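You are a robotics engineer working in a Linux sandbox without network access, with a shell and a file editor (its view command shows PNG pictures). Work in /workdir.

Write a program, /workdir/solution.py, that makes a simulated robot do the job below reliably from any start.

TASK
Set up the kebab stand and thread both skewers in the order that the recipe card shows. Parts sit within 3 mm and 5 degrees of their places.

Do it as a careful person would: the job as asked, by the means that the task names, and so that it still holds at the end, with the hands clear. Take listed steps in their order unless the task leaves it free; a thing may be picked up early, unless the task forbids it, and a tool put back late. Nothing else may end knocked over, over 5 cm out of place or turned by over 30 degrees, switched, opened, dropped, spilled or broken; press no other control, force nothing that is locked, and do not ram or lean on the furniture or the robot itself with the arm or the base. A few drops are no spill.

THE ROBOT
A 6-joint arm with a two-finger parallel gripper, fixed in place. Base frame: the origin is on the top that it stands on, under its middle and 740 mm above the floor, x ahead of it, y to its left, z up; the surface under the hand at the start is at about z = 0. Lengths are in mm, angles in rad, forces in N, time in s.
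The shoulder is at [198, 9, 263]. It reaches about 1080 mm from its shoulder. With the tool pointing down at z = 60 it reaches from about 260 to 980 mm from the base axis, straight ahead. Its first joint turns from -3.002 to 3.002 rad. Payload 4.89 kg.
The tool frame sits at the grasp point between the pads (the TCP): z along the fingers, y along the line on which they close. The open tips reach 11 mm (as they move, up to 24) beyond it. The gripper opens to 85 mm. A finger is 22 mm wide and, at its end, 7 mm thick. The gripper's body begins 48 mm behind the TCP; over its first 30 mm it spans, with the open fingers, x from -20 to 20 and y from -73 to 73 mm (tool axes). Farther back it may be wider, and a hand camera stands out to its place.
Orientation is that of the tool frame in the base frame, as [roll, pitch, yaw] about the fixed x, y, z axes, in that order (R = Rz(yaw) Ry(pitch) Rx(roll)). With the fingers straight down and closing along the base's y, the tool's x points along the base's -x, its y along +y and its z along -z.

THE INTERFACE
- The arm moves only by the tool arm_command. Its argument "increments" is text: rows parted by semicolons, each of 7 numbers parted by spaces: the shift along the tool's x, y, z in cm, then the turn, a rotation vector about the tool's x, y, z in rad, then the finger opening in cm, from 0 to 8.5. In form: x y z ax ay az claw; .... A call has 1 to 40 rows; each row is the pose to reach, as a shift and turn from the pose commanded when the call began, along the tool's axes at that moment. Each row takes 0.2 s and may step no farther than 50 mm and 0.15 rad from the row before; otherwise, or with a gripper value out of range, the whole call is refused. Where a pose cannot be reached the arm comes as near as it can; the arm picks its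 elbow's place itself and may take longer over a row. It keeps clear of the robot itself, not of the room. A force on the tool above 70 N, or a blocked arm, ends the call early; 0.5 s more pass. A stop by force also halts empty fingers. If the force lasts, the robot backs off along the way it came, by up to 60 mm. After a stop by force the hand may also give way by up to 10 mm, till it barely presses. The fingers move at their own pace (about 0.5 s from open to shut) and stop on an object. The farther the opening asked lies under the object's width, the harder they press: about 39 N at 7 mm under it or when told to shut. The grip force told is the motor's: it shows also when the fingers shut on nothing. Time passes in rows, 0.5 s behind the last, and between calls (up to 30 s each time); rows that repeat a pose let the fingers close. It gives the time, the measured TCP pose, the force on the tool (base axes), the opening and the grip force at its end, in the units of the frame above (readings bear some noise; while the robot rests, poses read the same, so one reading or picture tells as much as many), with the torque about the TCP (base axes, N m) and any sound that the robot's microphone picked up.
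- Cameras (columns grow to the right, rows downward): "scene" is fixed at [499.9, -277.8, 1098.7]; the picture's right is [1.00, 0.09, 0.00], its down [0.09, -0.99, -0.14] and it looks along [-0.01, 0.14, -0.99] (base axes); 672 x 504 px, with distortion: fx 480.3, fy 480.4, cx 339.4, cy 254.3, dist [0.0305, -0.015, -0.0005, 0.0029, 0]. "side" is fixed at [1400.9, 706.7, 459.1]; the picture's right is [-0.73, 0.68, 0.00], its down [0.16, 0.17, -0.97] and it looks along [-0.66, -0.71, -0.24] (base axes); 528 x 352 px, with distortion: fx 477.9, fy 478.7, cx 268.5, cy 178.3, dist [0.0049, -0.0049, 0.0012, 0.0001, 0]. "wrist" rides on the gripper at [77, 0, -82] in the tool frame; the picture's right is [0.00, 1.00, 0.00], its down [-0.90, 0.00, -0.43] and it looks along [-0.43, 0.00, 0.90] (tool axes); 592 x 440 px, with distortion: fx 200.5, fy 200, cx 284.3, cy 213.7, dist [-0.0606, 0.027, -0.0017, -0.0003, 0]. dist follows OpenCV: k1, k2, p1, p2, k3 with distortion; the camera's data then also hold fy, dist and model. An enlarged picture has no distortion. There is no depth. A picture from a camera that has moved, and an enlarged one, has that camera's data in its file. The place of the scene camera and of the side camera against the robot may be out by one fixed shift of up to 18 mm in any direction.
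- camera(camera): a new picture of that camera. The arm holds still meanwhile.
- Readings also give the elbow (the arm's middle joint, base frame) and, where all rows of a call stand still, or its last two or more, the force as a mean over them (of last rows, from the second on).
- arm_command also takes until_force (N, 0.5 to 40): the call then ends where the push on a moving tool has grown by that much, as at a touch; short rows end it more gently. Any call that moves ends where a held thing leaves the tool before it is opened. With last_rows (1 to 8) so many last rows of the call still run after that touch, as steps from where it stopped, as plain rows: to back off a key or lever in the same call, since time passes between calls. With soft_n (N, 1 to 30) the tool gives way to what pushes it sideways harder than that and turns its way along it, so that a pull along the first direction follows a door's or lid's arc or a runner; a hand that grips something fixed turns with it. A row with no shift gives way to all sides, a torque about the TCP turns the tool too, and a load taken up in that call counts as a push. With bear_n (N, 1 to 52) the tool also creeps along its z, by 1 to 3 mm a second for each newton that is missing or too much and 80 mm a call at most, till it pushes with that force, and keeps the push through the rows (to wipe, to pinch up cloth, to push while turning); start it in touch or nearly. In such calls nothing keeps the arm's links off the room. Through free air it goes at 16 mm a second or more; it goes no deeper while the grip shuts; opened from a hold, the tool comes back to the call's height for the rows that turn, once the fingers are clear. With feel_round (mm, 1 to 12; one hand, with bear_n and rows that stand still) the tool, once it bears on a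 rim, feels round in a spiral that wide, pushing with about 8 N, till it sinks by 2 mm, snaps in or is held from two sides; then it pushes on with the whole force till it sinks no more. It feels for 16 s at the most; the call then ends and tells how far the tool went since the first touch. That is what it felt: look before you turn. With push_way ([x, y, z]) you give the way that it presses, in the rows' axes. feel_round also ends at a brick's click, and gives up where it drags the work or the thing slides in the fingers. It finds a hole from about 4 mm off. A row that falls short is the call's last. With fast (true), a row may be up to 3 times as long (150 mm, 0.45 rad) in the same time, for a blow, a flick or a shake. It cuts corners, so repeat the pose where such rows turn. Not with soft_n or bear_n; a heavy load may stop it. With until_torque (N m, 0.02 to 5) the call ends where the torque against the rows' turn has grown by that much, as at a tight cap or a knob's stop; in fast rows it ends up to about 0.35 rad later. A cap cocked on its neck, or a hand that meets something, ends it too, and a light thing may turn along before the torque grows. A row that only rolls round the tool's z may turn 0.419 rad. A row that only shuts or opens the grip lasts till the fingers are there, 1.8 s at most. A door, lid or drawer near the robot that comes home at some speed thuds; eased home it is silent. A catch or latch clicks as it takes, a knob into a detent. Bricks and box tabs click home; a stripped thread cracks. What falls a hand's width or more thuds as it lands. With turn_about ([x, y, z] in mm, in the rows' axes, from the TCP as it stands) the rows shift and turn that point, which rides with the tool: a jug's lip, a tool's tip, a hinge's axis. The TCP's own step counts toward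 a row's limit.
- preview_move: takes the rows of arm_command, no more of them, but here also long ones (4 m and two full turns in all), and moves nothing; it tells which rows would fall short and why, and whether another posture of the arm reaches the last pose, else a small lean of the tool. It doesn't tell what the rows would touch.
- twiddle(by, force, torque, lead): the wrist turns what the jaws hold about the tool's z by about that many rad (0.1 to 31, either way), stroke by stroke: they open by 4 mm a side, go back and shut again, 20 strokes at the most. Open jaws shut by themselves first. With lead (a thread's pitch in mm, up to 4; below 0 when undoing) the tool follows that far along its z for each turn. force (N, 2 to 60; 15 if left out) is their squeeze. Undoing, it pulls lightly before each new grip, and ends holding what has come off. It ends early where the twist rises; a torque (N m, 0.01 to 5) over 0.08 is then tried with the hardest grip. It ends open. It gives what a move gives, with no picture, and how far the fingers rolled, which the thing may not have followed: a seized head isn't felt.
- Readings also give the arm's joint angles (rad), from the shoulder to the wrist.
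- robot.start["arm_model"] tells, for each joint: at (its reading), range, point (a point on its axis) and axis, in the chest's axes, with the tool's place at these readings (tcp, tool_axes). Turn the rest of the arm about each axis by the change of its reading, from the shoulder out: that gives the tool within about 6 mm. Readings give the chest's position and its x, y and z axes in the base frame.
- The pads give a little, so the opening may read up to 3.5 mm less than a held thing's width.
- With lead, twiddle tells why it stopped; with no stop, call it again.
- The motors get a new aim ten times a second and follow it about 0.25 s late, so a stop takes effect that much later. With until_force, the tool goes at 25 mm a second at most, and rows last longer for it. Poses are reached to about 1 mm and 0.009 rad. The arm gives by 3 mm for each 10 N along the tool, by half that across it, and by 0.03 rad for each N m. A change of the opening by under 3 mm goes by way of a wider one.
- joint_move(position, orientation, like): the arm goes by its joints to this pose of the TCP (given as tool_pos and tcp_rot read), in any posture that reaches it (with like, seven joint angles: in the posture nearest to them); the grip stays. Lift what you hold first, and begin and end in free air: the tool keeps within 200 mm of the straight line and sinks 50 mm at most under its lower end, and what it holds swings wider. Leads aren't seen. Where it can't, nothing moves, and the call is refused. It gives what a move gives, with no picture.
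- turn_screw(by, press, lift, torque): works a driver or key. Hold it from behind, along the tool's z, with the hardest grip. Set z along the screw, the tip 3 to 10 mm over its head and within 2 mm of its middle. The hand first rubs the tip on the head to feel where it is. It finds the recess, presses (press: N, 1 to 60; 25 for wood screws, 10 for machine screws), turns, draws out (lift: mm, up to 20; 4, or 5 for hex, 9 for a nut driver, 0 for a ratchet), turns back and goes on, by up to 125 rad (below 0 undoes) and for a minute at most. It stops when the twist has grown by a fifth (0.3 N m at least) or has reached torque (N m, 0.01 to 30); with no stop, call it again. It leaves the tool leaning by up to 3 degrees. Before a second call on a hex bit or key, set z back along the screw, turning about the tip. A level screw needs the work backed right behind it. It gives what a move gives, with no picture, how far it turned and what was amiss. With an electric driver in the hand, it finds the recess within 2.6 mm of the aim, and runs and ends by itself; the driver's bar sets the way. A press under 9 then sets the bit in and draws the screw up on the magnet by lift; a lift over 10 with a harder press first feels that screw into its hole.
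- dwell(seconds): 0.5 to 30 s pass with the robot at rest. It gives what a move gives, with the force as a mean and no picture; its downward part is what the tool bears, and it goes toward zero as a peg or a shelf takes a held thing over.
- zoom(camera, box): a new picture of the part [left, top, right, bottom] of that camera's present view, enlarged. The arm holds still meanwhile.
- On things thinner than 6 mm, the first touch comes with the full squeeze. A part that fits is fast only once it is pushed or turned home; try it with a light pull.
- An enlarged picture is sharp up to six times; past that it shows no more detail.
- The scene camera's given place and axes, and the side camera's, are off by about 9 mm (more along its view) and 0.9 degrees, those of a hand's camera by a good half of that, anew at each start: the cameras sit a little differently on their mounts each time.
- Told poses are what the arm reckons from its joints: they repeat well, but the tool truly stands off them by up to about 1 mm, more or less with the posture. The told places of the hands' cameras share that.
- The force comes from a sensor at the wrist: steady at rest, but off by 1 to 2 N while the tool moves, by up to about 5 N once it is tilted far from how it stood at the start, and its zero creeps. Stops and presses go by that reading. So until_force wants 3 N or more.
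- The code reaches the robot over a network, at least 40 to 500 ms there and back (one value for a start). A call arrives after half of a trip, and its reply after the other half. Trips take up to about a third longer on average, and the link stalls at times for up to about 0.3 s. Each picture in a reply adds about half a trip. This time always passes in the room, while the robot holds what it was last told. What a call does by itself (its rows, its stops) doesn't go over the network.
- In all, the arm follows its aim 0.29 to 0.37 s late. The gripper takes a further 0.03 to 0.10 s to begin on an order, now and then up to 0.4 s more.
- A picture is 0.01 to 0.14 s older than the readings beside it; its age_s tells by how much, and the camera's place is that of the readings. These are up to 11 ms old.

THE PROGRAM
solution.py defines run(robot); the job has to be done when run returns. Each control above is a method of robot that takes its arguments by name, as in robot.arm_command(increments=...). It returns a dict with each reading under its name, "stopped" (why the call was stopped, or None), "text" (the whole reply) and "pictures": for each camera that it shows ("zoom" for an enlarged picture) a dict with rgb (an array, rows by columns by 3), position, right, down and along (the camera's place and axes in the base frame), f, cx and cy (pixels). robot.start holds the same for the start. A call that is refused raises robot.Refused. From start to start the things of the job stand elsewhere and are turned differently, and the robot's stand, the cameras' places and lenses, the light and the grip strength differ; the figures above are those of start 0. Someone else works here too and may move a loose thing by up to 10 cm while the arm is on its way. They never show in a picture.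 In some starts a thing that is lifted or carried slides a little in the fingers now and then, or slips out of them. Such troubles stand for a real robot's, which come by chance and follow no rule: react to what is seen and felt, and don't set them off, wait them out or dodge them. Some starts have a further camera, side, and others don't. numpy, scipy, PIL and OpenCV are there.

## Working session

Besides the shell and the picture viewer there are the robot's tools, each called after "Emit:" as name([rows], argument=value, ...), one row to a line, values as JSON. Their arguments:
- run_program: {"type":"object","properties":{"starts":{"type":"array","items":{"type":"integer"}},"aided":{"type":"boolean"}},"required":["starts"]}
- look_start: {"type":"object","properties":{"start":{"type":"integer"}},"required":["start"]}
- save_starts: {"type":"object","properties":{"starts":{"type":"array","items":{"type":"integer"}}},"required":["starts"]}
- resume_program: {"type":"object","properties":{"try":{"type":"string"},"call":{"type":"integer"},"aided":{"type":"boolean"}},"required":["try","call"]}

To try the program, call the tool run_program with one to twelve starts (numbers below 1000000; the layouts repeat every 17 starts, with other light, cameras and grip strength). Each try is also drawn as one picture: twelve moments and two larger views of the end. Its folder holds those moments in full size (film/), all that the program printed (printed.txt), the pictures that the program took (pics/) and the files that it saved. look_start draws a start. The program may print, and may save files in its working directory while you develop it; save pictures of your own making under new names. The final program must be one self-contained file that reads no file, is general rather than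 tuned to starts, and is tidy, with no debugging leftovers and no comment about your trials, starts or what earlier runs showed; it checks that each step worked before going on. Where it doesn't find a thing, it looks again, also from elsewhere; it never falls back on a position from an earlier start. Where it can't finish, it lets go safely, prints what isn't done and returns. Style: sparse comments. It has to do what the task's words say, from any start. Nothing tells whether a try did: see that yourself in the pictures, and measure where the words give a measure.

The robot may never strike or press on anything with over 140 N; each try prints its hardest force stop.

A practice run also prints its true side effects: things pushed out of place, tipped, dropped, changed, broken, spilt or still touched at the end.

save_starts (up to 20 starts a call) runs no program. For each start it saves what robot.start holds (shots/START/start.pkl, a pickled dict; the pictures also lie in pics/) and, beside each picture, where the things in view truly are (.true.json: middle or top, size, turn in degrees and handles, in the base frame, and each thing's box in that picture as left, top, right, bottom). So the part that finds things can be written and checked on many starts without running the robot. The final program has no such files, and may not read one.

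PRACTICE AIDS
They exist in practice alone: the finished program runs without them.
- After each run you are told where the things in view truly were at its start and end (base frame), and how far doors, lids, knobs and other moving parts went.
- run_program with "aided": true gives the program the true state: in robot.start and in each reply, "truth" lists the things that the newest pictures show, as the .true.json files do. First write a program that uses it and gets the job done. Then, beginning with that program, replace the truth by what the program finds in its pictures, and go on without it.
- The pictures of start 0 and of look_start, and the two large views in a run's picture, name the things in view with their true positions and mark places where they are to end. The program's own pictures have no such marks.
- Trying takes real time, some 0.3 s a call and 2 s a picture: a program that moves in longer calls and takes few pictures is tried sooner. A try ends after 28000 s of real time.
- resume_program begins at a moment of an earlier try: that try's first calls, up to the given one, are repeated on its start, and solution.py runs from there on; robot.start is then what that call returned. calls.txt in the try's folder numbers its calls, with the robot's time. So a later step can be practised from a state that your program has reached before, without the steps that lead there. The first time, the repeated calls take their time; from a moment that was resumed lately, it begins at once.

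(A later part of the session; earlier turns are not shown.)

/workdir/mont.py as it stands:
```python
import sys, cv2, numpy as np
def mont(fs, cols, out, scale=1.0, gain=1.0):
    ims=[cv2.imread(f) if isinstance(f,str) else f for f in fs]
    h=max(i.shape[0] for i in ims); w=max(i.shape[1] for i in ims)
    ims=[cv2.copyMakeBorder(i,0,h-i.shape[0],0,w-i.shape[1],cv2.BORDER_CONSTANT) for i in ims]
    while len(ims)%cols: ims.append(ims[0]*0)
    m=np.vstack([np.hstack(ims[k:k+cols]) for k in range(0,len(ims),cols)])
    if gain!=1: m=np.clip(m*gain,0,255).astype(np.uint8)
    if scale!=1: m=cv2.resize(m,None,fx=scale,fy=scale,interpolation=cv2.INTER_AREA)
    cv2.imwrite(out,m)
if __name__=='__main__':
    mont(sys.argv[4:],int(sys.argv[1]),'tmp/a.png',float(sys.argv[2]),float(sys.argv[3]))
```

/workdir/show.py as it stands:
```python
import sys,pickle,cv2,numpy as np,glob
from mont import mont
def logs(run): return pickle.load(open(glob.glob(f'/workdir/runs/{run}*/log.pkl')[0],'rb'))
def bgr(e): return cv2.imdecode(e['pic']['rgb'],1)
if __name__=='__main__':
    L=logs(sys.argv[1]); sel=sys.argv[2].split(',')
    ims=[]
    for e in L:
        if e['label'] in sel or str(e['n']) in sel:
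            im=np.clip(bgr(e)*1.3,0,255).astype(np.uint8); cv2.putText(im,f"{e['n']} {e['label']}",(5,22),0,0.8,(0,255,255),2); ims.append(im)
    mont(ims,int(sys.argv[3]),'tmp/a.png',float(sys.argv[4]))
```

```bash
cd /workdir; head -12 runs/013_start25/printed.txt | cut -c1-200; python3 - <<'E'
from show import *
np.set_printoptions(suppress=True,precision=2,linewidth=200)
keys=set(); sizes=set()
for r in ('013_start17','013_start21','013_start28','013_start25'):
    for e in logs(r):
        for t in e['truth'] or []: keys|=set(t); sizes.add((t['name'],tuple(t['size'])))
print(keys,sorted(sizes))
L=logs('013_start25')
for e in L[8:24]: print(e['n'],e['label'],e['pose'][:3,3],[(t['centre'],t['yaw'],t['tilt']) for t in e['truth'] if 'trough' in t['name']])
L=logs('013_start21')
for e in L[-32:]: print(e['n'],e['label'],e['pose'][:3,3],[(t['name'][:3],t['centre'],t['tilt']) for t in e['truth'] if 'skewer' in t['name'][6:] or 'zucc' in t['name']])
E
python3 show.py 013_start21 $(python3 -c "
from show import *
print(','.join(str(e['n']) for e in logs('013_start21')[-30:] if e['label'] in ('hover','align','seated','final','held')))") 5 0.6
```

```text
grip trough 58.1 22.4 [ 0.22   0.04  -0.26  -0.002  0.005 -0.005]
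over [-0.022  0.029  0.4    0.002 -0.001  0.006]
   stop: stopped in row 3: the force on the tool changed by as much as was asked; the commanded pos 58.1 22.1
put True [-5.0000e-03 -1.2900e-01 -2.4101e+01  2.0000e-03 -1.0000e-03  6.0000e-03]
the trough did not go on
grip trough 58.1 21.9 [ 0.207  0.193 -0.36  -0.002  0.002  0.004]
over [-0.401  0.242  0.799  0.003  0.004  0.   ]
   stop: stopped in row 7: the force on the tool changed by as much as was asked; the commanded pos 58.1 21.6
put True [-0.715 -0.145 -0.102 -0.002  0.002  0.   ]
grip skewer 4.8 20.8 [ 0.331 -0.222 -0.471 -0.002 -0.002  0.002]
over [ 0.01   0.87  -0.098 -0.001 -0.003 -0.004]
   stop: stopped in row 6: the force on the tool changed by as much as was asked; the commanded pos 4.8 20.7
{'yaw', 'size', 'name', 'foot_top_z', 'tilt', 'centre'} [('baby potato', (39.0, 39.0, 28.0)), ('cherry tomato', (32.0, 32.0, 27.0)), ('drip trough', (180.0, 58.0, 17.0)), ('iron kebab stand', (200.0, 100.0, 36.0)), ('kebab recipe card', (420.0, 193.0, 265.0)), ('shallot chunk', (35.0, 35.0, 24.0)), ('skewer holder', (50.0, 150.0, 26.0)), ('steel skewer', (26.0, 26.0, 143.0)), ('white prep board', (170.0, 280.0, 10.0)), ('zucchini round', (40.0, 40.0, 20.0))]
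16 calib [ 420.6 -294.8  174. ] [([499.0, -22.0, 9.0], 127.0, 0)]
18 card [ 484.2 -254.2  408.2] [([499.0, -22.0, 9.0], 127.0, 0)]
20 hoverwide [499.4 -21.3  92.8] [([499.0, -22.0, 9.0], 127.0, 0)]
21 hover [499.4 -21.3  92.8] [([499.0, -22.0, 9.0], 127.0, 0)]
27 align [ 430.8 -278.2   70.8] [([432.0, -278.0, 57.0], 178.0, 0)]
34 survey [ 556.  -128.7  377.9] [([431.0, -278.0, 21.0], 178.0, 0)]
36 survey [ 607.8 -289.3  379.9] [([431.0, -278.0, 21.0], 178.0, 0)]
37 scene [ 607.8 -289.3  379.9] [([431.0, -278.0, 21.0], 178.0, 0)]
39 hoverwide [ 429.8 -278.1  104.5] [([431.0, -278.0, 21.0], 178.0, 0)]
40 hover [ 429.8 -278.1  104.5] [([431.0, -278.0, 21.0], 178.0, 0)]
46 align [ 430.1 -278.7   71.2] [([430.0, -278.0, 57.0], 178.0, 0)]
51 seated [ 430.5 -277.5  103.7] [([431.0, -278.0, 21.0], 178.0, 0)]
53 hoverwide [ 208.9 -209.8  184.9] [([431.0, -278.0, 21.0], 178.0, 0)]
54 hover [ 208.9 -209.8  184.9] [([431.0, -278.0, 21.0], 178.0, 0)]
60 align [ 380.5 -276.5  157.2] [([431.0, -278.0, 21.0], 178.0, 0)]
61 held [ 380.5 -276.5  157.2] [([431.0, -278.0, 21.0], 178.0, 0)]
144 align [ 290.2 -361.8  194.9] [('ste', [391.0, -368.0, 87.0], 0), ('zuc', [290.0, -362.0, 180.0], 0), ('ste', [292.0, -363.0, 87.0], 0), ('zuc', [844.0, -271.0, 16.0], 19)]
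145 held [ 290.2 -361.8  194.9] [('ste', [391.0, -368.0, 87.0], 0), ('zuc', [290.0, -362.0, 180.0], 0), ('ste', [292.0, -363.0, 87.0], 0), ('zuc', [844.0, -271.0, 16.0], 19)]
150 seated [ 290.8 -362.8  208. ] [('ste', [391.0, -368.0, 87.0], 0), ('zuc', [291.0, -363.0, 101.0], 0), ('ste', [292.0, -363.0, 87.0], 0), ('zuc', [844.0, -271.0, 16.0], 19)]
152 hoverwide [ 844.  -268.3   98. ] [('ste', [391.0, -368.0, 87.0], 0), ('zuc', [291.0, -363.0, 101.0], 0), ('ste', [292.0, -363.0, 87.0], 0), ('zuc', [844.0, -271.0, 16.0], 19)]
153 hover [ 844.  -268.3   98. ] [('ste', [391.0, -368.0, 87.0], 0), ('zuc', [291.0, -363.0, 101.0], 0), ('ste', [292.0, -363.0, 87.0], 0), ('zuc', [844.0, -271.0, 16.0], 19)]
159 align [ 391.2 -369.3  196.3] [('ste', [391.0, -368.0, 87.0], 0), ('zuc', [291.0, -363.0, 101.0], 0), ('ste', [292.0, -363.0, 87.0], 0), ('zuc', [392.0, -370.0, 180.0], 21)]
160 held [ 391.2 -369.3  196.3] [('ste', [391.0, -368.0, 87.0], 0), ('zuc', [291.0, -363.0, 101.0], 0), ('ste', [292.0, -363.0, 87.0], 0), ('zuc', [392.0, -370.0, 180.0], 21)]
167 survey [ 445.7 -261.3  380.1] [('ste', [440.0, -405.0, 32.0], 107), ('zuc', [291.0, -363.0, 101.0], 0), ('ste', [292.0, -363.0, 87.0], 0), ('zuc', [469.0, -430.0, 20.0], 102)]
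169 survey [ 405.5 -323.3  388.8] [('ste', [440.0, -405.0, 32.0], 107), ('zuc', [291.0, -363.0, 101.0], 0), ('ste', [292.0, -363.0, 87.0], 0), ('zuc', [469.0, -430.0, 20.0], 102)]
170 scene [ 405.5 -323.3  388.8] [('ste', [440.0, -405.0, 32.0], 107), ('zuc', [291.0, -363.0, 101.0], 0), ('ste', [292.0, -363.0, 87.0], 0), ('zuc', [469.0, -430.0, 20.0], 102)]
172 hoverwide [ 468.4 -425.8  105.7] [('ste', [440.0, -405.0, 32.0], 107), ('zuc', [291.0, -363.0, 101.0], 0), ('ste', [292.0, -363.0, 87.0], 0), ('zuc', [469.0, -430.0, 20.0], 102)]
173 hover [ 468.4 -425.8  105.7] [('ste', [440.0, -405.0, 32.0], 107), ('zuc', [291.0, -363.0, 101.0], 0), ('ste', [292.0, -363.0, 87.0], 0), ('zuc', [469.0, -430.0, 20.0], 102)]
180 survey [ 482.8 -298.9  379.5] [('ste', [441.0, -402.0, 33.0], 106), ('zuc', [291.0, -363.0, 101.0], 0), ('ste', [292.0, -363.0, 87.0], 0), ('zuc', [475.0, -431.0, 20.0], 106)]
182 survey [ 456.  -410.3  379.4] [('ste', [441.0, -402.0, 33.0], 106), ('zuc', [291.0, -363.0, 101.0], 0), ('ste', [292.0, -363.0, 87.0], 0), ('zuc', [475.0, -431.0, 20.0], 106)]
183 scene [ 456.  -410.3  379.4] [('ste', [441.0, -402.0, 33.0], 106), ('zuc', [291.0, -363.0, 101.0], 0), ('ste', [292.0, -363.0, 87.0], 0), ('zuc', [475.0, -431.0, 20.0], 106)]
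185 hoverwide [ 475.  -428.6  102.5] [('ste', [441.0, -402.0, 33.0], 106), ('zuc', [291.0, -363.0, 101.0], 0), ('ste', [292.0, -363.0, 87.0], 0), ('zuc', [475.0, -431.0, 20.0], 106)]
186 hover [ 475.  -428.6  102.5] [('ste', [441.0, -402.0, 33.0], 106), ('zuc', [291.0, -363.0, 101.0], 0), ('ste', [292.0, -363.0, 87.0], 0), ('zuc', [475.0, -431.0, 20.0], 106)]
193 survey [ 483.5 -298.4  380. ] [('ste', [443.0, -400.0, 33.0], 105), ('zuc', [291.0, -363.0, 101.0], 0), ('ste', [292.0, -363.0, 87.0], 0), ('zuc', [482.0, -432.0, 20.0], 105)]
195 survey [ 457.  -410.5  379.9] [('ste', [443.0, -400.0, 33.0], 105), ('zuc', [291.0, -363.0, 101.0], 0), ('ste', [292.0, -363.0, 87.0], 0), ('zuc', [482.0, -432.0, 20.0], 105)]
196 scene [ 457.  -410.5  379.9] [('ste', [443.0, -400.0, 33.0], 105), ('zuc', [291.0, -363.0, 101.0], 0), ('ste', [292.0, -363.0, 87.0], 0), ('zuc', [482.0, -432.0, 20.0], 105)]
198 hoverwide [ 481.3 -323.7  102. ] [('ste', [443.0, -400.0, 33.0], 105), ('zuc', [291.0, -363.0, 101.0], 0), ('ste', [292.0, -363.0, 87.0], 0), ('zuc', [482.0, -432.0, 20.0], 105)]
199 hover [ 481.3 -323.7  102. ] [('ste', [443.0, -400.0, 33.0], 105), ('zuc', [291.0, -363.0, 101.0], 0), ('ste', [292.0, -363.0, 87.0], 0), ('zuc', [482.0, -432.0, 20.0], 105)]
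205 align [ 289.8 -361.7  201.2] [('ste', [443.0, -400.0, 33.0], 105), ('zuc', [291.0, -363.0, 101.0], 0), ('ste', [292.0, -363.0, 87.0], 0), ('zuc', [482.0, -432.0, 20.0], 105)]
206 held [ 289.8 -361.7  201.2] [('ste', [443.0, -400.0, 33.0], 105), ('zuc', [291.0, -363.0, 101.0], 0), ('ste', [292.0, -363.0, 87.0], 0), ('zuc', [482.0, -432.0, 20.0], 105)]
211 seated [ 290.8 -362.4  214.5] [('ste', [443.0, -400.0, 33.0], 105), ('zuc', [291.0, -363.0, 101.0], 0), ('ste', [292.0, -363.0, 87.0], 0), ('zuc', [482.0, -432.0, 20.0], 105)]
213 hoverwide [ 722.5 -196.7  107.5] [('ste', [443.0, -400.0, 33.0], 105), ('zuc', [291.0, -363.0, 101.0], 0), ('ste', [292.0, -363.0, 87.0], 0), ('zuc', [482.0, -432.0, 20.0], 105)]
214 hover [ 722.5 -196.7  107.5] [('ste', [443.0, -400.0, 33.0], 105), ('zuc', [291.0, -363.0, 101.0], 0), ('ste', [292.0, -363.0, 87.0], 0), ('zuc', [482.0, -432.0, 20.0], 105)]
220 align [ 391.8 -367.5  196.7] [('ste', [443.0, -400.0, 33.0], 105), ('zuc', [291.0, -363.0, 101.0], 0), ('ste', [292.0, -363.0, 87.0], 0), ('zuc', [482.0, -432.0, 20.0], 105)]
221 held [ 391.8 -367.5  196.7] [('ste', [443.0, -400.0, 33.0], 105), ('zuc', [291.0, -363.0, 101.0], 0), ('ste', [292.0, -363.0, 87.0], 0), ('zuc', [482.0, -432.0, 20.0], 105)]
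226 seated [ 390.8 -367.1  206. ] [('ste', [443.0, -400.0, 33.0], 105), ('zuc', [291.0, -363.0, 101.0], 0), ('ste', [292.0, -363.0, 87.0], 0), ('zuc', [482.0, -432.0, 20.0], 105)]
228 final [ 276.9 -442.   268.4] [('ste', [443.0, -400.0, 33.0], 105), ('zuc', [291.0, -363.0, 101.0], 0), ('ste', [292.0, -363.0, 87.0], 0), ('zuc', [482.0, -432.0, 20.0], 105)]
230 final [ 350.8 -272.3  273. ] [('ste', [443.0, -400.0, 33.0], 105), ('zuc', [291.0, -363.0, 101.0], 0), ('ste', [292.0, -363.0, 87.0], 0), ('zuc', [482.0, -432.0, 20.0], 105)]
```

View /workdir/tmp/a.png

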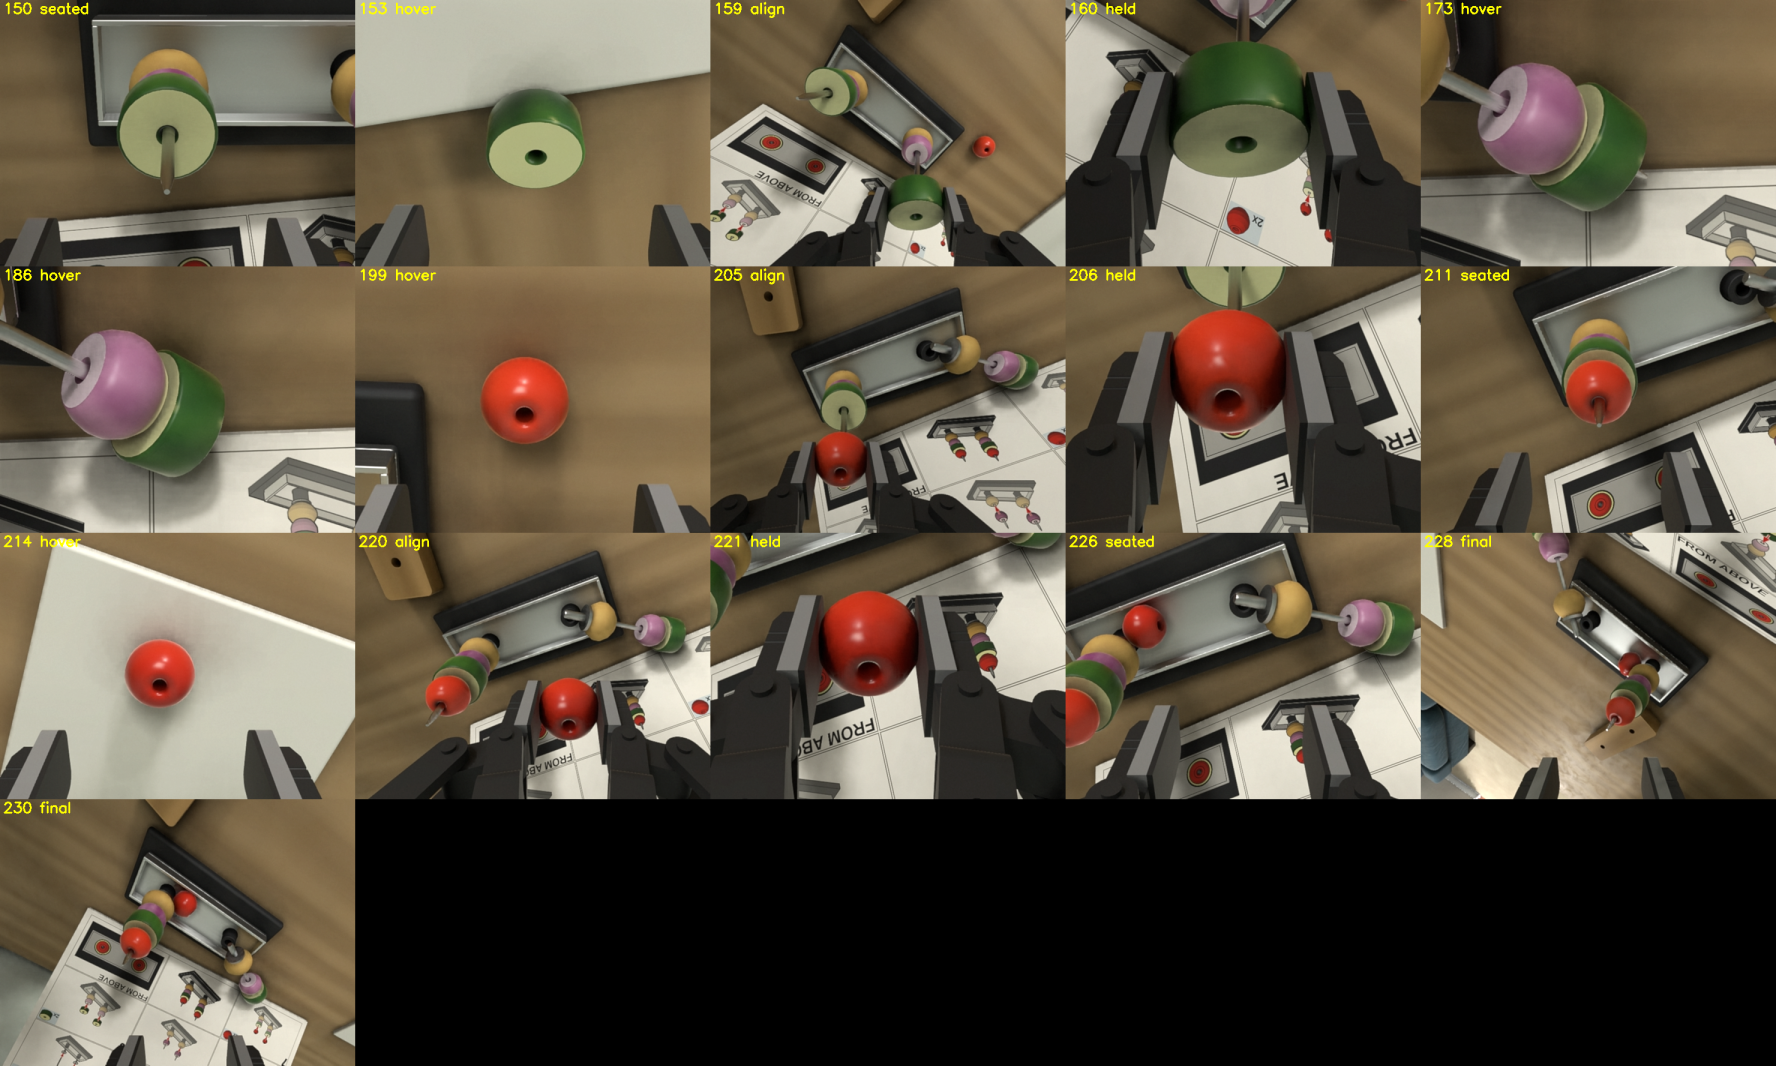

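```bash
cd /workdir && ls && wc -l src/*.py && cat src/a_geom.py src/b_things.py
```

```text
chkself.py
dev_truth.py
devlib.py
fitself.py
kin.py
lib0.py
mont.py
pics
plantest.py
runs
shots
show.py
solution.py
src
start0
tmp
tools.py
  209 src/a_geom.py
   39 src/b_things.py
  180 src/c_arm.py
   66 src/d_grips.py
   34 src/e_view.py
   48 src/f_eyes.py
   96 src/g_job.py
  672 total
"""Sets up the kebab stand and threads both skewers in the order of the recipe card.

Lengths are in mm. A pose is a 4 x 4 matrix in the base frame.
"""
import itertools
import re

import cv2
import numpy as np
from scipy import ndimage
from scipy.spatial.transform import Rotation

UP = np.array([0.0, 0.0, 1.0])
DEG = np.pi / 180


class Trouble(Exception):
    """A step did not work."""


# ---------------------------------------------------------------- geometry

def unit(v):
    return v / np.maximum(np.linalg.norm(v, axis=-1, keepdims=True), 1e-9)


def shift(x=0.0, y=0.0, z=0.0):
    pose = np.eye(4)
    pose[:3, 3] = x, y, z
    return pose


def turn(x=0.0, y=0.0, z=0.0):
    pose = np.eye(4)
    pose[:3, :3] = Rotation.from_rotvec([x, y, z]).as_matrix()
    return pose


def nudge(step):
    return shift(*step[:3]) @ turn(*step[3:])


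def step_between(a, b):
    """The shift and the rotation vector from pose a to pose b, in a's axes."""
    d = np.linalg.inv(a) @ b
    return np.r_[d[:3, 3], Rotation.from_matrix(d[:3, :3]).as_rotvec()]


def apart(a, b):
    step = step_between(a, b)
    return np.linalg.norm(step[:3]), np.linalg.norm(step[3:])


def line(a, b, mm=8.0, rad=0.05):
    step = step_between(a, b)
    count = int(max(np.linalg.norm(step[:3]) / mm, np.linalg.norm(step[3:]) / rad)) + 1
    return np.array([a @ nudge(step * k / count) for k in range(1, count + 1)])


def apply(pose, points):
    return np.asarray(points, float) @ np.swapaxes(pose[..., :3, :3], -1, -2) + pose[..., None, :3, 3]


def along_axis(centre, axis):
    """A pose whose z is the axis and whose y is level."""
    axis = unit(np.asarray(axis, float))
    y = unit(np.cross(UP, axis)) if abs(axis[2]) < 0.99999 else np.array([0.0, 1.0, 0.0])
    pose = shift(*centre)
    pose[:3, :3] = np.column_stack([np.cross(y, axis), y, axis])
    return pose


def lean(pose):
    return np.arccos(np.clip(pose[2, 2], -1, 1))


def ring(radius, z, count=40, x=0.0, y=0.0):
    a = np.arange(count) * 2 * np.pi / count
    return np.column_stack([x + radius * np.cos(a), y + radius * np.sin(a), np.full(count, float(z))])


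def grid(xs, ys, zs):
    return np.array(list(itertools.product(xs, ys, zs)), float)


class Solid:
    """A box with rounded edges; with two sides of no length it is a rod."""

    def __init__(self, pose, half, radius=0.0):
        self.inverse, self.half, self.radius = np.linalg.inv(pose), np.array(half, float), radius
        self.top = pose[2, 3] + np.abs(pose[2, :3]) @ self.half + radius

    def distance(self, points):
        over = np.abs(points @ self.inverse[:3, :3].T + self.inverse[:3, 3]) - self.half
        outside = np.maximum(over, 0)
        return np.sqrt(np.einsum('...i,...i', outside, outside)) + np.minimum(over.max(-1), 0) - self.radius


def rod_distance(points, a, b):
    d = b - a
    t = np.clip(((points - a) * d).sum(-1) / (d * d).sum(-1), 0, 1)
    return np.linalg.norm(points - a - t[..., None] * d, axis=-1)


# ---------------------------------------------------------------- the robot's shape

DOWN = turn(np.pi)
PLATE = Solid(shift(6, -42, 83), (136, 170, 17))
MAST = [Solid(shift(-89, -171, 430), (0, 0, 330), 42), Solid(shift(-89, -171, 885), (0, 0, 45), 105)]
COLUMN = [Solid(shift(60, 0, 200), (0, 0, 75), 76), Solid(shift(0, 0, -40), (0, 0, 60), 115)]


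def finger_reach(width):
    """How far the fingertips reach beyond the TCP at this opening."""
    return np.sqrt(57.15 ** 2 - (width / 2 - 5.1) ** 2) - 32.7


def hand_balls(width):
    """The hand as balls (x, y, z, radius) in the tool frame."""
    tip, gap = finger_reach(width), width / 2
    finger = [(x, gap + y, tip, 0) for x in (-11, 0, 11) for y in (0, 7)]
    finger += [(x, gap + 4.5, tip - z, 4.5) for x in (-6.5, 0, 6.5) for z in (6, 13)]
    finger += [(x, gap + 7, tip - z, 7) for x in (-4.5, 4.5) for z in (21, 32)]
    finger += [(0, gap + 17, tip - 50, 17), (0, gap / 2 + 35, tip - 75, 21), (0, 52, tip - 100, 22), (0, 20, -70, 22)]
    finger = np.array(finger, float)
    body = [(0, 0, -69, 21), (0, 0, -105, 42), (0, 0, -140, 44), (-45, 0, -83, 24), (-45, 0, -103, 24),
            (82, 0, -90, 25), (55, 0, -106, 13)]
    return np.vstack([finger, finger * [1, -1, 1, 1], body])


class Kinematics:
    """The arm in its elbow-up posture, solved in closed form."""

    def __init__(self, start):
        model = start['arm_model']
        real = [i for i, axis in enumerate(model['axis']) if any(axis)]
        point, axis, limit = (np.array(model[key], float)[real] for key in ('point', 'axis', 'range'))
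        self.shoulder = np.array(start['chest position']) + point[0]
        self.upper, self.fore = (np.linalg.norm(np.cross(point[i + 1] - point[i], axis[1])) for i in (1, 2))
        self.offset = (point[4] - point[0]) @ axis[1]
        self.wrist = (point[4] - point[5]) @ axis[4]
        self.hand = (np.array(model['tcp']) - point[4]) @ axis[5]
        self.low = np.maximum(limit[:, 0] + 0.04, [-9, -1.0, 0.25, -9, 0.3, -9])
        self.high = np.minimum(limit[:, 1] - 0.04, [9, 9, 2.72, 9, np.pi - 0.3, 9])

    @staticmethod
    def _plane(swing):
        out = np.column_stack([np.cos(swing), np.sin(swing), 0 * swing])
        return out, np.cross(UP, out)

    def joints(self, poses):
        """Joint angles for each pose; not numbers where it is out of reach."""
        poses = np.reshape(poses, (-1, 4, 4))
        x, z = poses[:, :3, 0], poses[:, :3, 2]
        centre = poses[:, :3, 3] - self.hand * z - self.shoulder
        with np.errstate(invalid='ignore'):
            swing = np.arctan2(centre[:, 1], centre[:, 0]) - np.arcsin(self.offset / np.hypot(*centre[:, :2].T))
            swing = (swing + np.pi) % (2 * np.pi) - np.pi
            out, side = self._plane(swing)
            link = unit(np.cross(z, side))
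            end = centre - self.wrist * link
            far, high = (end * out).sum(1), end[:, 2]
            bend = np.arccos((far ** 2 + high ** 2 - self.upper ** 2 - self.fore ** 2) / (2 * self.upper * self.fore))
            lift = np.arctan2(far, high) - np.arctan2(self.fore * np.sin(bend), self.upper + self.fore * np.cos(bend))
            return np.column_stack([swing, lift, bend, lift + bend - np.arctan2(-link[:, 2], (link * out).sum(1)),
                                    np.arccos((z * side).sum(1)),
                                    np.arctan2(-(x * np.cross(z, link)).sum(1), -(x * link).sum(1))])

    def forward(self, q):
        """The tool's poses, and the elbow, the forearm's end and the axes out, side and link."""
        out, side = self._plane(q[:, 0])
        sin, cos = (lambda a: np.sin(a)[:, None]), (lambda a: np.cos(a)[:, None])
        elbow = self.shoulder + self.upper * (sin(q[:, 1]) * out + cos(q[:, 1]) * UP)
        end = elbow + self.fore * (sin(q[:, 1] + q[:, 2]) * out + cos(q[:, 1] + q[:, 2]) * UP)
        pitch = q[:, 1] + q[:, 2] - q[:, 3]
        link = cos(pitch) * out - sin(pitch) * UP
        z = np.cross(side, link) * sin(q[:, 4]) + side * cos(q[:, 4])
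        x = -link * cos(q[:, 5]) - np.cross(z, link) * sin(q[:, 5])
        poses = np.tile(np.eye(4), (len(q), 1, 1))
        poses[:, :3] = np.stack([x, np.cross(z, x), z, end + self.offset * side + self.wrist * link + self.hand * z], -1)
        return poses, (elbow, end, out, side, link)

    def arm_balls(self, q):
        """The tool's poses, and balls that cover the links; the wrist's come last."""
        poses, (elbow, end, _, side, link) = self.forward(q)
        corner = end + self.offset * side
        balls = [(self.shoulder + t * (elbow - self.shoulder) + 138 * side, 56) for t in (0.25, 0.4, 0.55, 0.7, 0.85)]
        balls += [(elbow + t * side, 66) for t in (-5, 50, 105, 155)]
        balls += [(elbow + t * (end - elbow) + 7 * side, 44) for t in np.linspace(0.15, 0.9, 9)]
        balls += [(end + t * side, 48) for t in (-25, 20, 75)]
        balls += [(corner + t * link, 48) for t in (-25, 30, self.wrist)]
        balls += [(corner + self.wrist * link + t * poses[:, :3, 2], 46) for t in (-25, 35, 70)]
        return poses, np.stack([c for c, _ in balls], 1), np.array([r for _, r in balls], float)

    def self_gap(self, q, arm, hand):
        """The least distance between parts of the robot; arm and hand are (centres, radii)."""
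        _, (elbow, end, out, side, link) = self.forward(q)
        centres, radii = np.concatenate([arm[0], hand[0]], 1), np.r_[arm[1], hand[1]]
        gaps = [solid.distance(centres) - radii for solid in MAST + [PLATE]]
        centres, radii = centres[:, len(arm[1]) - 9:], radii[len(arm[1]) - 9:]
        gaps += [solid.distance(centres) - radii for solid in COLUMN]
        elbow, end, side = elbow[:, None], end[:, None], side[:, None]
        gaps.append(rod_distance(centres, self.shoulder - 5 * side, self.shoulder + 160 * side) - radii - 80)
        gaps.append(rod_distance(centres, self.shoulder + 138 * side, elbow + 138 * side) - radii - 58)
        gaps.append(rod_distance(hand[0], elbow + 7 * side, end + 7 * side) - hand[1] - 45)
        gap = np.min([g.min(1) for g in gaps], 0)
        ahead = ((end[:, 0] + self.wrist * link - self.shoulder) * out).sum(1)
        inside = np.all((q > self.low) & (q < self.high), 1) & (ahead > 60)
        return np.where(inside, gap, -100.0)


# ---------------------------------------------------------------- the things

FOODS = {'potato': (39, 28), 'shallot': (35, 24), 'zucchini': (40, 20), 'tomato': (32, 27)}
SOCKETS, SOCKET_TOP, STAND_TOP, HOLDER_TOP, BOARD_TOP = (-50, 50), 36.0, 12.0, 26.0, 10.0
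FOOT, DISC, TIP = 21.0, 3.0, 122.0
CARD_FACE = turn(63.2 * DEG)
FLAT = ('stand', 'trough', 'holder', 'board')

# A piece of food has its origin in its middle, a skewer under its disc, the card under its front edge
# and any other thing under its middle. The last solid of the card is the wall behind it.
SOLIDS = {
    'stand': [(shift(z=6), (100, 50, 6), 0)] + [(shift(x, 0, 20), (0, 0, 8), 11) for x in SOCKETS],
    'trough': [(shift(z=8.5), (90, 29, 8.5), 0)],
    'holder': [(shift(z=13), (75, 25, 13), 0)],
    'board': [(shift(z=5), (121, 81, 5), 0)],
    'skewer': [(shift(z=(TIP - FOOT) / 2), (0, 0, (TIP + FOOT) / 2 - 3), 3), (shift(z=1.5), (10, 10, 0), 3)],
    'card': [(CARD_FACE @ shift(0, 149, -3), (212, 151, 6), 0), (CARD_FACE @ shift(0, 130, -80), (175, 130, 80), 0),
             (shift(0, 695, 0), (3000, 500, 3000), 0)],
    **{kind: [(np.eye(4), (0, 0, 0), size[0] / 2 + 2 * (kind == 'zucchini'))] for kind, size in FOODS.items()},
}
BALLS = {
    'trough': [(*p, 8.5) for p in grid(np.linspace(-84, 84, 9), (-23, 0, 23), (8.5,))],
    'skewer': [(0, 0, z, 4) for z in np.linspace(4 - FOOT, TIP - 4, 12)] + [(0, 0, 2, 13)],
    **{kind: [(0, 0, 0, size[0] / 2)] for kind, size in FOODS.items()},
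}


class Thing:
    def __init__(self, kind, pose):
        self.kind, self.pose, self.done = kind, pose, False

    @property
    def place(self):
        return self.pose[:3, 3]

    def solids(self):
        return [Solid(self.pose @ pose, half, radius) for pose, half, radius in SOLIDS[self.kind]]
```

```bash
cd /workdir && cat src/c_arm.py src/d_grips.py
```

```text
# ---------------------------------------------------------------- moving

LEVER = np.array([750.0, 750.0, 600.0, 350.0, 300.0, 120.0])
MARGIN, CRUISE = 20.0, 30.0


class Arm:
    """Moves the robot along paths that keep clear of itself and of the known things."""

    def __init__(self, robot, things):
        self.robot, self.things, self.kin = robot, things, Kinematics(robot.start)
        self.random = np.random.default_rng(0)
        self.opening, self.load, self.hold = 85.0, None, None
        self.barred = np.zeros((0, 6))
        self._read(robot.start)

    def _read(self, reply):
        self.pose = shift(*reply['tool_pos'])
        self.pose[:3, :3] = Rotation.from_euler('xyz', reply['tcp_rot']).as_matrix()
        self.q = np.delete(reply['joint angles'], 2)
        self.width, self.squeeze = reply['gripper_width'], reply['grip_force']
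        if self.load:
            self.load.pose = self.pose @ self.hold

    def gauge(self, opening, load=None, skip=(), floor=0.0):
        """A function of joint angles: the gaps to the robot itself and to the room."""
        balls = hand_balls(opening)
        if load:
            extra = np.array(BALLS[load[0]], float)
            balls = np.vstack([balls, np.column_stack([apply(load[1], extra[:, :3]), extra[:, 3]])])
        solids = [solid for thing in self.things if thing is not self.load and thing not in skip
                  for solid in thing.solids()]

        def gaps(q):
            valid = np.isfinite(q).all(1)
            q = np.nan_to_num(q)
            poses, centres, radii = self.kin.arm_balls(q)
            hand = apply(poses, balls[:, :3])
            own = self.kin.self_gap(q, (centres, radii), (hand, balls[:, 3]))
            for bar in self.barred:
                own = np.minimum(own, np.linalg.norm((q - bar) * LEVER, axis=1) - 40)
            centres, radii = np.concatenate([centres, hand], 1), np.r_[radii, balls[:, 3]]
            low = centres[..., 2] - radii
            room, radii = low - floor, np.broadcast_to(radii, low.shape)
            for solid in solids:
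                near = low < solid.top + 50
                room[near] = np.minimum(room[near], solid.distance(centres[near]) - radii[near])
            return np.where(valid, own, -100), room.min(1)
        return gaps

    def _transit_gap(self):
        gaps = self.gauge(self.width, self.load and (self.load.kind, self.hold), floor=CRUISE)

        def gap(q):
            own, room = gaps(q)
            return np.minimum(own + MARGIN - 4, room)
        return gap

    @staticmethod
    def _between(a, b, mm=14.0):
        return np.linspace(a, b, int(np.linalg.norm((b - a) * LEVER) / mm) + 2)

    def route(self, goal, effort):
        """Joint angles from here to the goal, as the corners of a free path."""
        ends = np.vstack([self.q, self.kin.joints(goal)])
        gap = self._transit_gap()
        at_ends = gap(ends)
        if at_ends[1] < -CRUISE:
            raise Trouble('the arm cannot get there')

        def advance(a, b):
            """The farthest free point from a toward b, and whether it is b."""
            q = self._between(a, b)
            away = np.linalg.norm((q[:, None] - ends) * LEVER, axis=2)
            bad = np.flatnonzero(gap(q) < np.minimum(MARGIN, (at_ends - 2 + 0.08 * away).min(1)))
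            return (b, True) if not len(bad) else (q[max(bad[0] - 2, 0)], False)

        def raised(pose, level):
            return self.kin.joints(shift(z=max(level - pose[2, 3], 0)) @ pose)[0]

        paths = ([ends[0], raised(self.pose, level), raised(goal, level), ends[1]] for level in (0, 130, 210, 280, 380))
        path = next((p for p in paths if np.isfinite(p).all() and all(advance(a, b)[1] for a, b in zip(p, p[1:]))), None)
        if path is None:
            path = self._grow(ends, advance, effort)
        for _ in range(15 * (len(path) > 4) * len(path)):
            i, j = sorted(self.random.choice(len(path) - 1, 2))
            a, b = (path[k] + self.random.random() * (path[k + 1] - path[k]) for k in (i, j))
            if i < j and advance(a, b)[1]:
                path = path[:i + 1] + [a, b] + path[j + 1:]
        return path

    def _grow(self, ends, advance, effort):
        """Grows a random tree from either end until the two meet."""
        trees = [([end], [0]) for end in ends]
        low, high = np.maximum(self.kin.low, -3.0), np.minimum(self.kin.high, 3.5)
        low[0], high[0] = max(low[0], ends[:, 0].min() - 0.6), min(high[0], ends[:, 0].max() + 0.6)
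        for step in range(effort):
            aim = self.random.uniform(low, high)
            if self.random.random() < 0.6:
                aim = np.where(self.random.random(6) < 0.5, aim, ends[self.random.integers(2)])
            for k in (step % 2, 1 - step % 2):
                nodes, parents = trees[k]
                far = np.linalg.norm((np.array(nodes) - aim) * LEVER, axis=1)
                i, meeting = int(far.argmin()), k != step % 2
                if not meeting:
                    aim = nodes[i] + (aim - nodes[i]) * min(1.0, 350 / max(far[i], 1))
                aim, whole = advance(nodes[i], aim)
                if np.array_equal(aim, nodes[i]) and not whole:
                    break
                nodes.append(aim)
                parents.append(i)
                if meeting and whole:
                    halves = []
                    for nodes, parents in trees:
                        chain = [len(nodes) - 1]
                        while chain[-1]:
                            chain.append(parents[chain[-1]])
                        halves.append([nodes[i] for i in chain])
                    return halves[0][::-1] + halves[1][1:]
        raise Trouble('no free path')

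    def _rows(self, poses):
        rows = [np.r_[step_between(self.pose, pose) * [0.1, 0.1, 0.1, 1, 1, 1], self.opening / 10] for pose in poses]
        return '; '.join(' '.join(f'{value:.4f}' for value in row) for row in rows)

    def _allowed(self, poses):
        """Asks the controller where the path passes close to the robot itself."""
        q = self.kin.joints(poses)
        if self.gauge(self.width)(q)[0].min() > 25:
            return True
        short = re.search(r'fall short\D*(\d+)', self.robot.preview_move(increments=self._rows(poses))['text'])
        if short:
            self.barred = np.vstack([self.barred, np.nan_to_num(q[int(short.group(1)) - 1])])
        return not short

    def _send(self, poses, **guard):
        """Runs the rows; tells whether a force ended them."""
        reply = self.robot.arm_command(increments=self._rows(poses), **guard)
        self._read(reply)
        if self.load and reply['stopped'] and 'left' in reply['stopped']:
            self._read(self.robot.dwell(seconds=1.0))
            if self.width < self.opening + 1.5 and self.squeeze < 1 or self.width < 2:
                raise Trouble(f'the {self.load.kind} slipped from the fingers')
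            return self._send(poses[int(np.argmin([apart(self.pose, pose)[0] for pose in poses])):], **guard)
        return bool(reply['stopped'])

    def travel(self, goal, effort=4000):
        for _ in range(6):
            path = self.route(goal, effort)
            q = np.vstack([self._between(a, b, 3.0) for a, b in zip(path, path[1:])])
            poses = self.kin.forward(q)[0]
            pace = np.clip(1.2 * self._transit_gap()(q), 14, 42)
            time = np.max([np.linalg.norm(np.diff(poses[:, :3, 3], axis=0), axis=1) / pace[1:],
                           np.linalg.norm(np.diff(poses[:, :3, :3], axis=0), axis=(1, 2)) / 0.17,
                           np.abs(np.diff(q, axis=0)).max(1) / 0.16], 0).cumsum()
            rows = poses[1:][np.searchsorted(time, np.linspace(0, time[-1], int(time[-1]) + 2)[1:])]
            rows[-1] = goal
            for part in np.array_split(rows, (len(rows) - 1) // 40 + 1):
                if not self._allowed(part):
                    break
                if self._send(part):
                    raise Trouble('the arm met something on its way')
                if apart(self.pose, part[-1])[0] > 10:
                    break
            else:
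                return
        raise Trouble('the arm cannot get there')

    def slide(self, goal, mm=20.0, force=None):
        """Goes straight; tells whether it touched something on the way."""
        rows = line(self.pose, goal, max(mm, apart(self.pose, goal)[0] / 38), 0.1)
        if not self._allowed(rows):
            raise Trouble('the arm would meet itself')
        return self._send(rows, **({'until_force': force} if force else {}))

    def grip(self, opening):
        self.opening = float(np.clip(opening, 0, 85))
        self._send([self.pose] * 2)


# ---------------------------------------------------------------- choosing a grip

HOVER = 70.0
WIDTH = {'trough': 58.0, 'skewer': 5.0, **{kind: float(size[0]) for kind, size in FOODS.items()}}


def holds(kind):
    """The ways to hold a thing, the best first: (cost, the thing's pose in the tool frame)."""
    if kind == 'trough':
        ways = [(abs(tilt) / 15 + abs(x) / 12, (x, 0, 2.5 + 11 * np.sin(abs(tilt) * DEG)), tilt, finger_reach(57))
                for tilt in (0, 12, -12, 24, -24, 36, -36, 48, -48) for x in (0, 20, -20, 40, -40)]
    elif kind == 'skewer':
        ways = [(abs(tilt) / 15 + 2 * (tilt > 10) + (depth > 12) + (z > 90), (0, 0, z), tilt, depth)
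                for tilt in (0, 10, -12, -24, -36, -48, -60, -72, -84) for z, depth in ((80, 8), (98, 8), (80, 20))]
    else:
        ways = [(abs(tilt) / 12 + (depth - 12) / 5, (0, 0, min(abs(tilt), 60) / 14), tilt, depth)
                for tilt in (0, 15, -15, 30, 45, 60, 75, 90) for depth in (12, 15, 18)]
    ways = [(cost, np.linalg.inv(shift(*at) @ DOWN @ turn(y=tilt * DEG) @ shift(z=-depth)))
            for cost, at, tilt, depth in ways]
    return sorted(ways, key=lambda way: way[0])


def stance(arm, kind, place, hold, rise, near, load=False, skip=()):
    """The best tool pose that holds the thing at this place and can rise from it: (cost, pose, opening)."""
    spins = np.arange(0, 360, 180 if kind == 'trough' else 10) * DEG
    poses = np.array([place @ turn(z=spin) for spin in spins]) @ np.linalg.inv(hold)
    heights = np.linspace(0, rise, 5)
    q = arm.kin.joints(np.array([shift(z=z) @ poses for z in heights]))
    flat = [thing for thing in arm.things if thing.kind in FLAT]

    def least(opening, *more, **options):
        return [gap.reshape(len(heights), -1).min(0) for gap in arm.gauge(opening, *more, **options)(q)]

    held = [thing for thing in arm.things if thing.kind == kind and apart(thing.pose, place)[0] < 5]
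    best = (np.inf, None, None)
    ground = least(WIDTH[kind], skip=[*skip, *held])[1]
    for extra in (12,) if load else (24, 14):
        opening = WIDTH[kind] + extra
        own, room = least(opening, skip=[*flat, *skip], floor=-50)
        cost = (np.maximum(min(14, extra / 2) - room, 0) / 2.5 + np.maximum(22 - own, 0) / 8 + (extra == 14)
                + np.maximum(18 - least(opening, skip=[*flat, *skip, *held], floor=-50)[1], 0) / 6 * (not load)
                + np.linalg.norm((q[-len(spins):] - near) * LEVER, axis=1) / 400)
        cost[(own < 0) | (room < 2.5) | (np.minimum(ground, least(opening, skip=[*skip, *held])[1]) < 1.2)] = np.inf
        k = int(np.nan_to_num(cost, nan=np.inf, posinf=np.inf).argmin())
        if cost[k] < best[0]:
            best = (cost[k], poses[k], opening)
    return best


def choose_grip(arm, thing, goal, rise):
    """The hold, tool pose and opening that suit both the thing's place and its goal."""
    best = (np.inf, None)
    flips = [np.eye(4)] + [turn(np.pi)] * int(thing.kind in FOODS and lean(thing.pose) > 60 * DEG)
    for cost, hold in holds(thing.kind):
        if cost + 1 > best[0]:
            break
        there, end, _ = stance(arm, thing.kind, goal, hold, rise, arm.q, load=True)
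        for flip in flips * int(there < np.inf):
            here, pose, opening = stance(arm, thing.kind, thing.pose @ flip, hold, HOVER, arm.kin.joints(end)[0])
            if cost + here + there < best[0]:
                best = (cost + here + there, (hold, pose, opening))
    if best[1] is None:
        raise Trouble(f'no room to take the {thing.kind}')
    return best[1]
```

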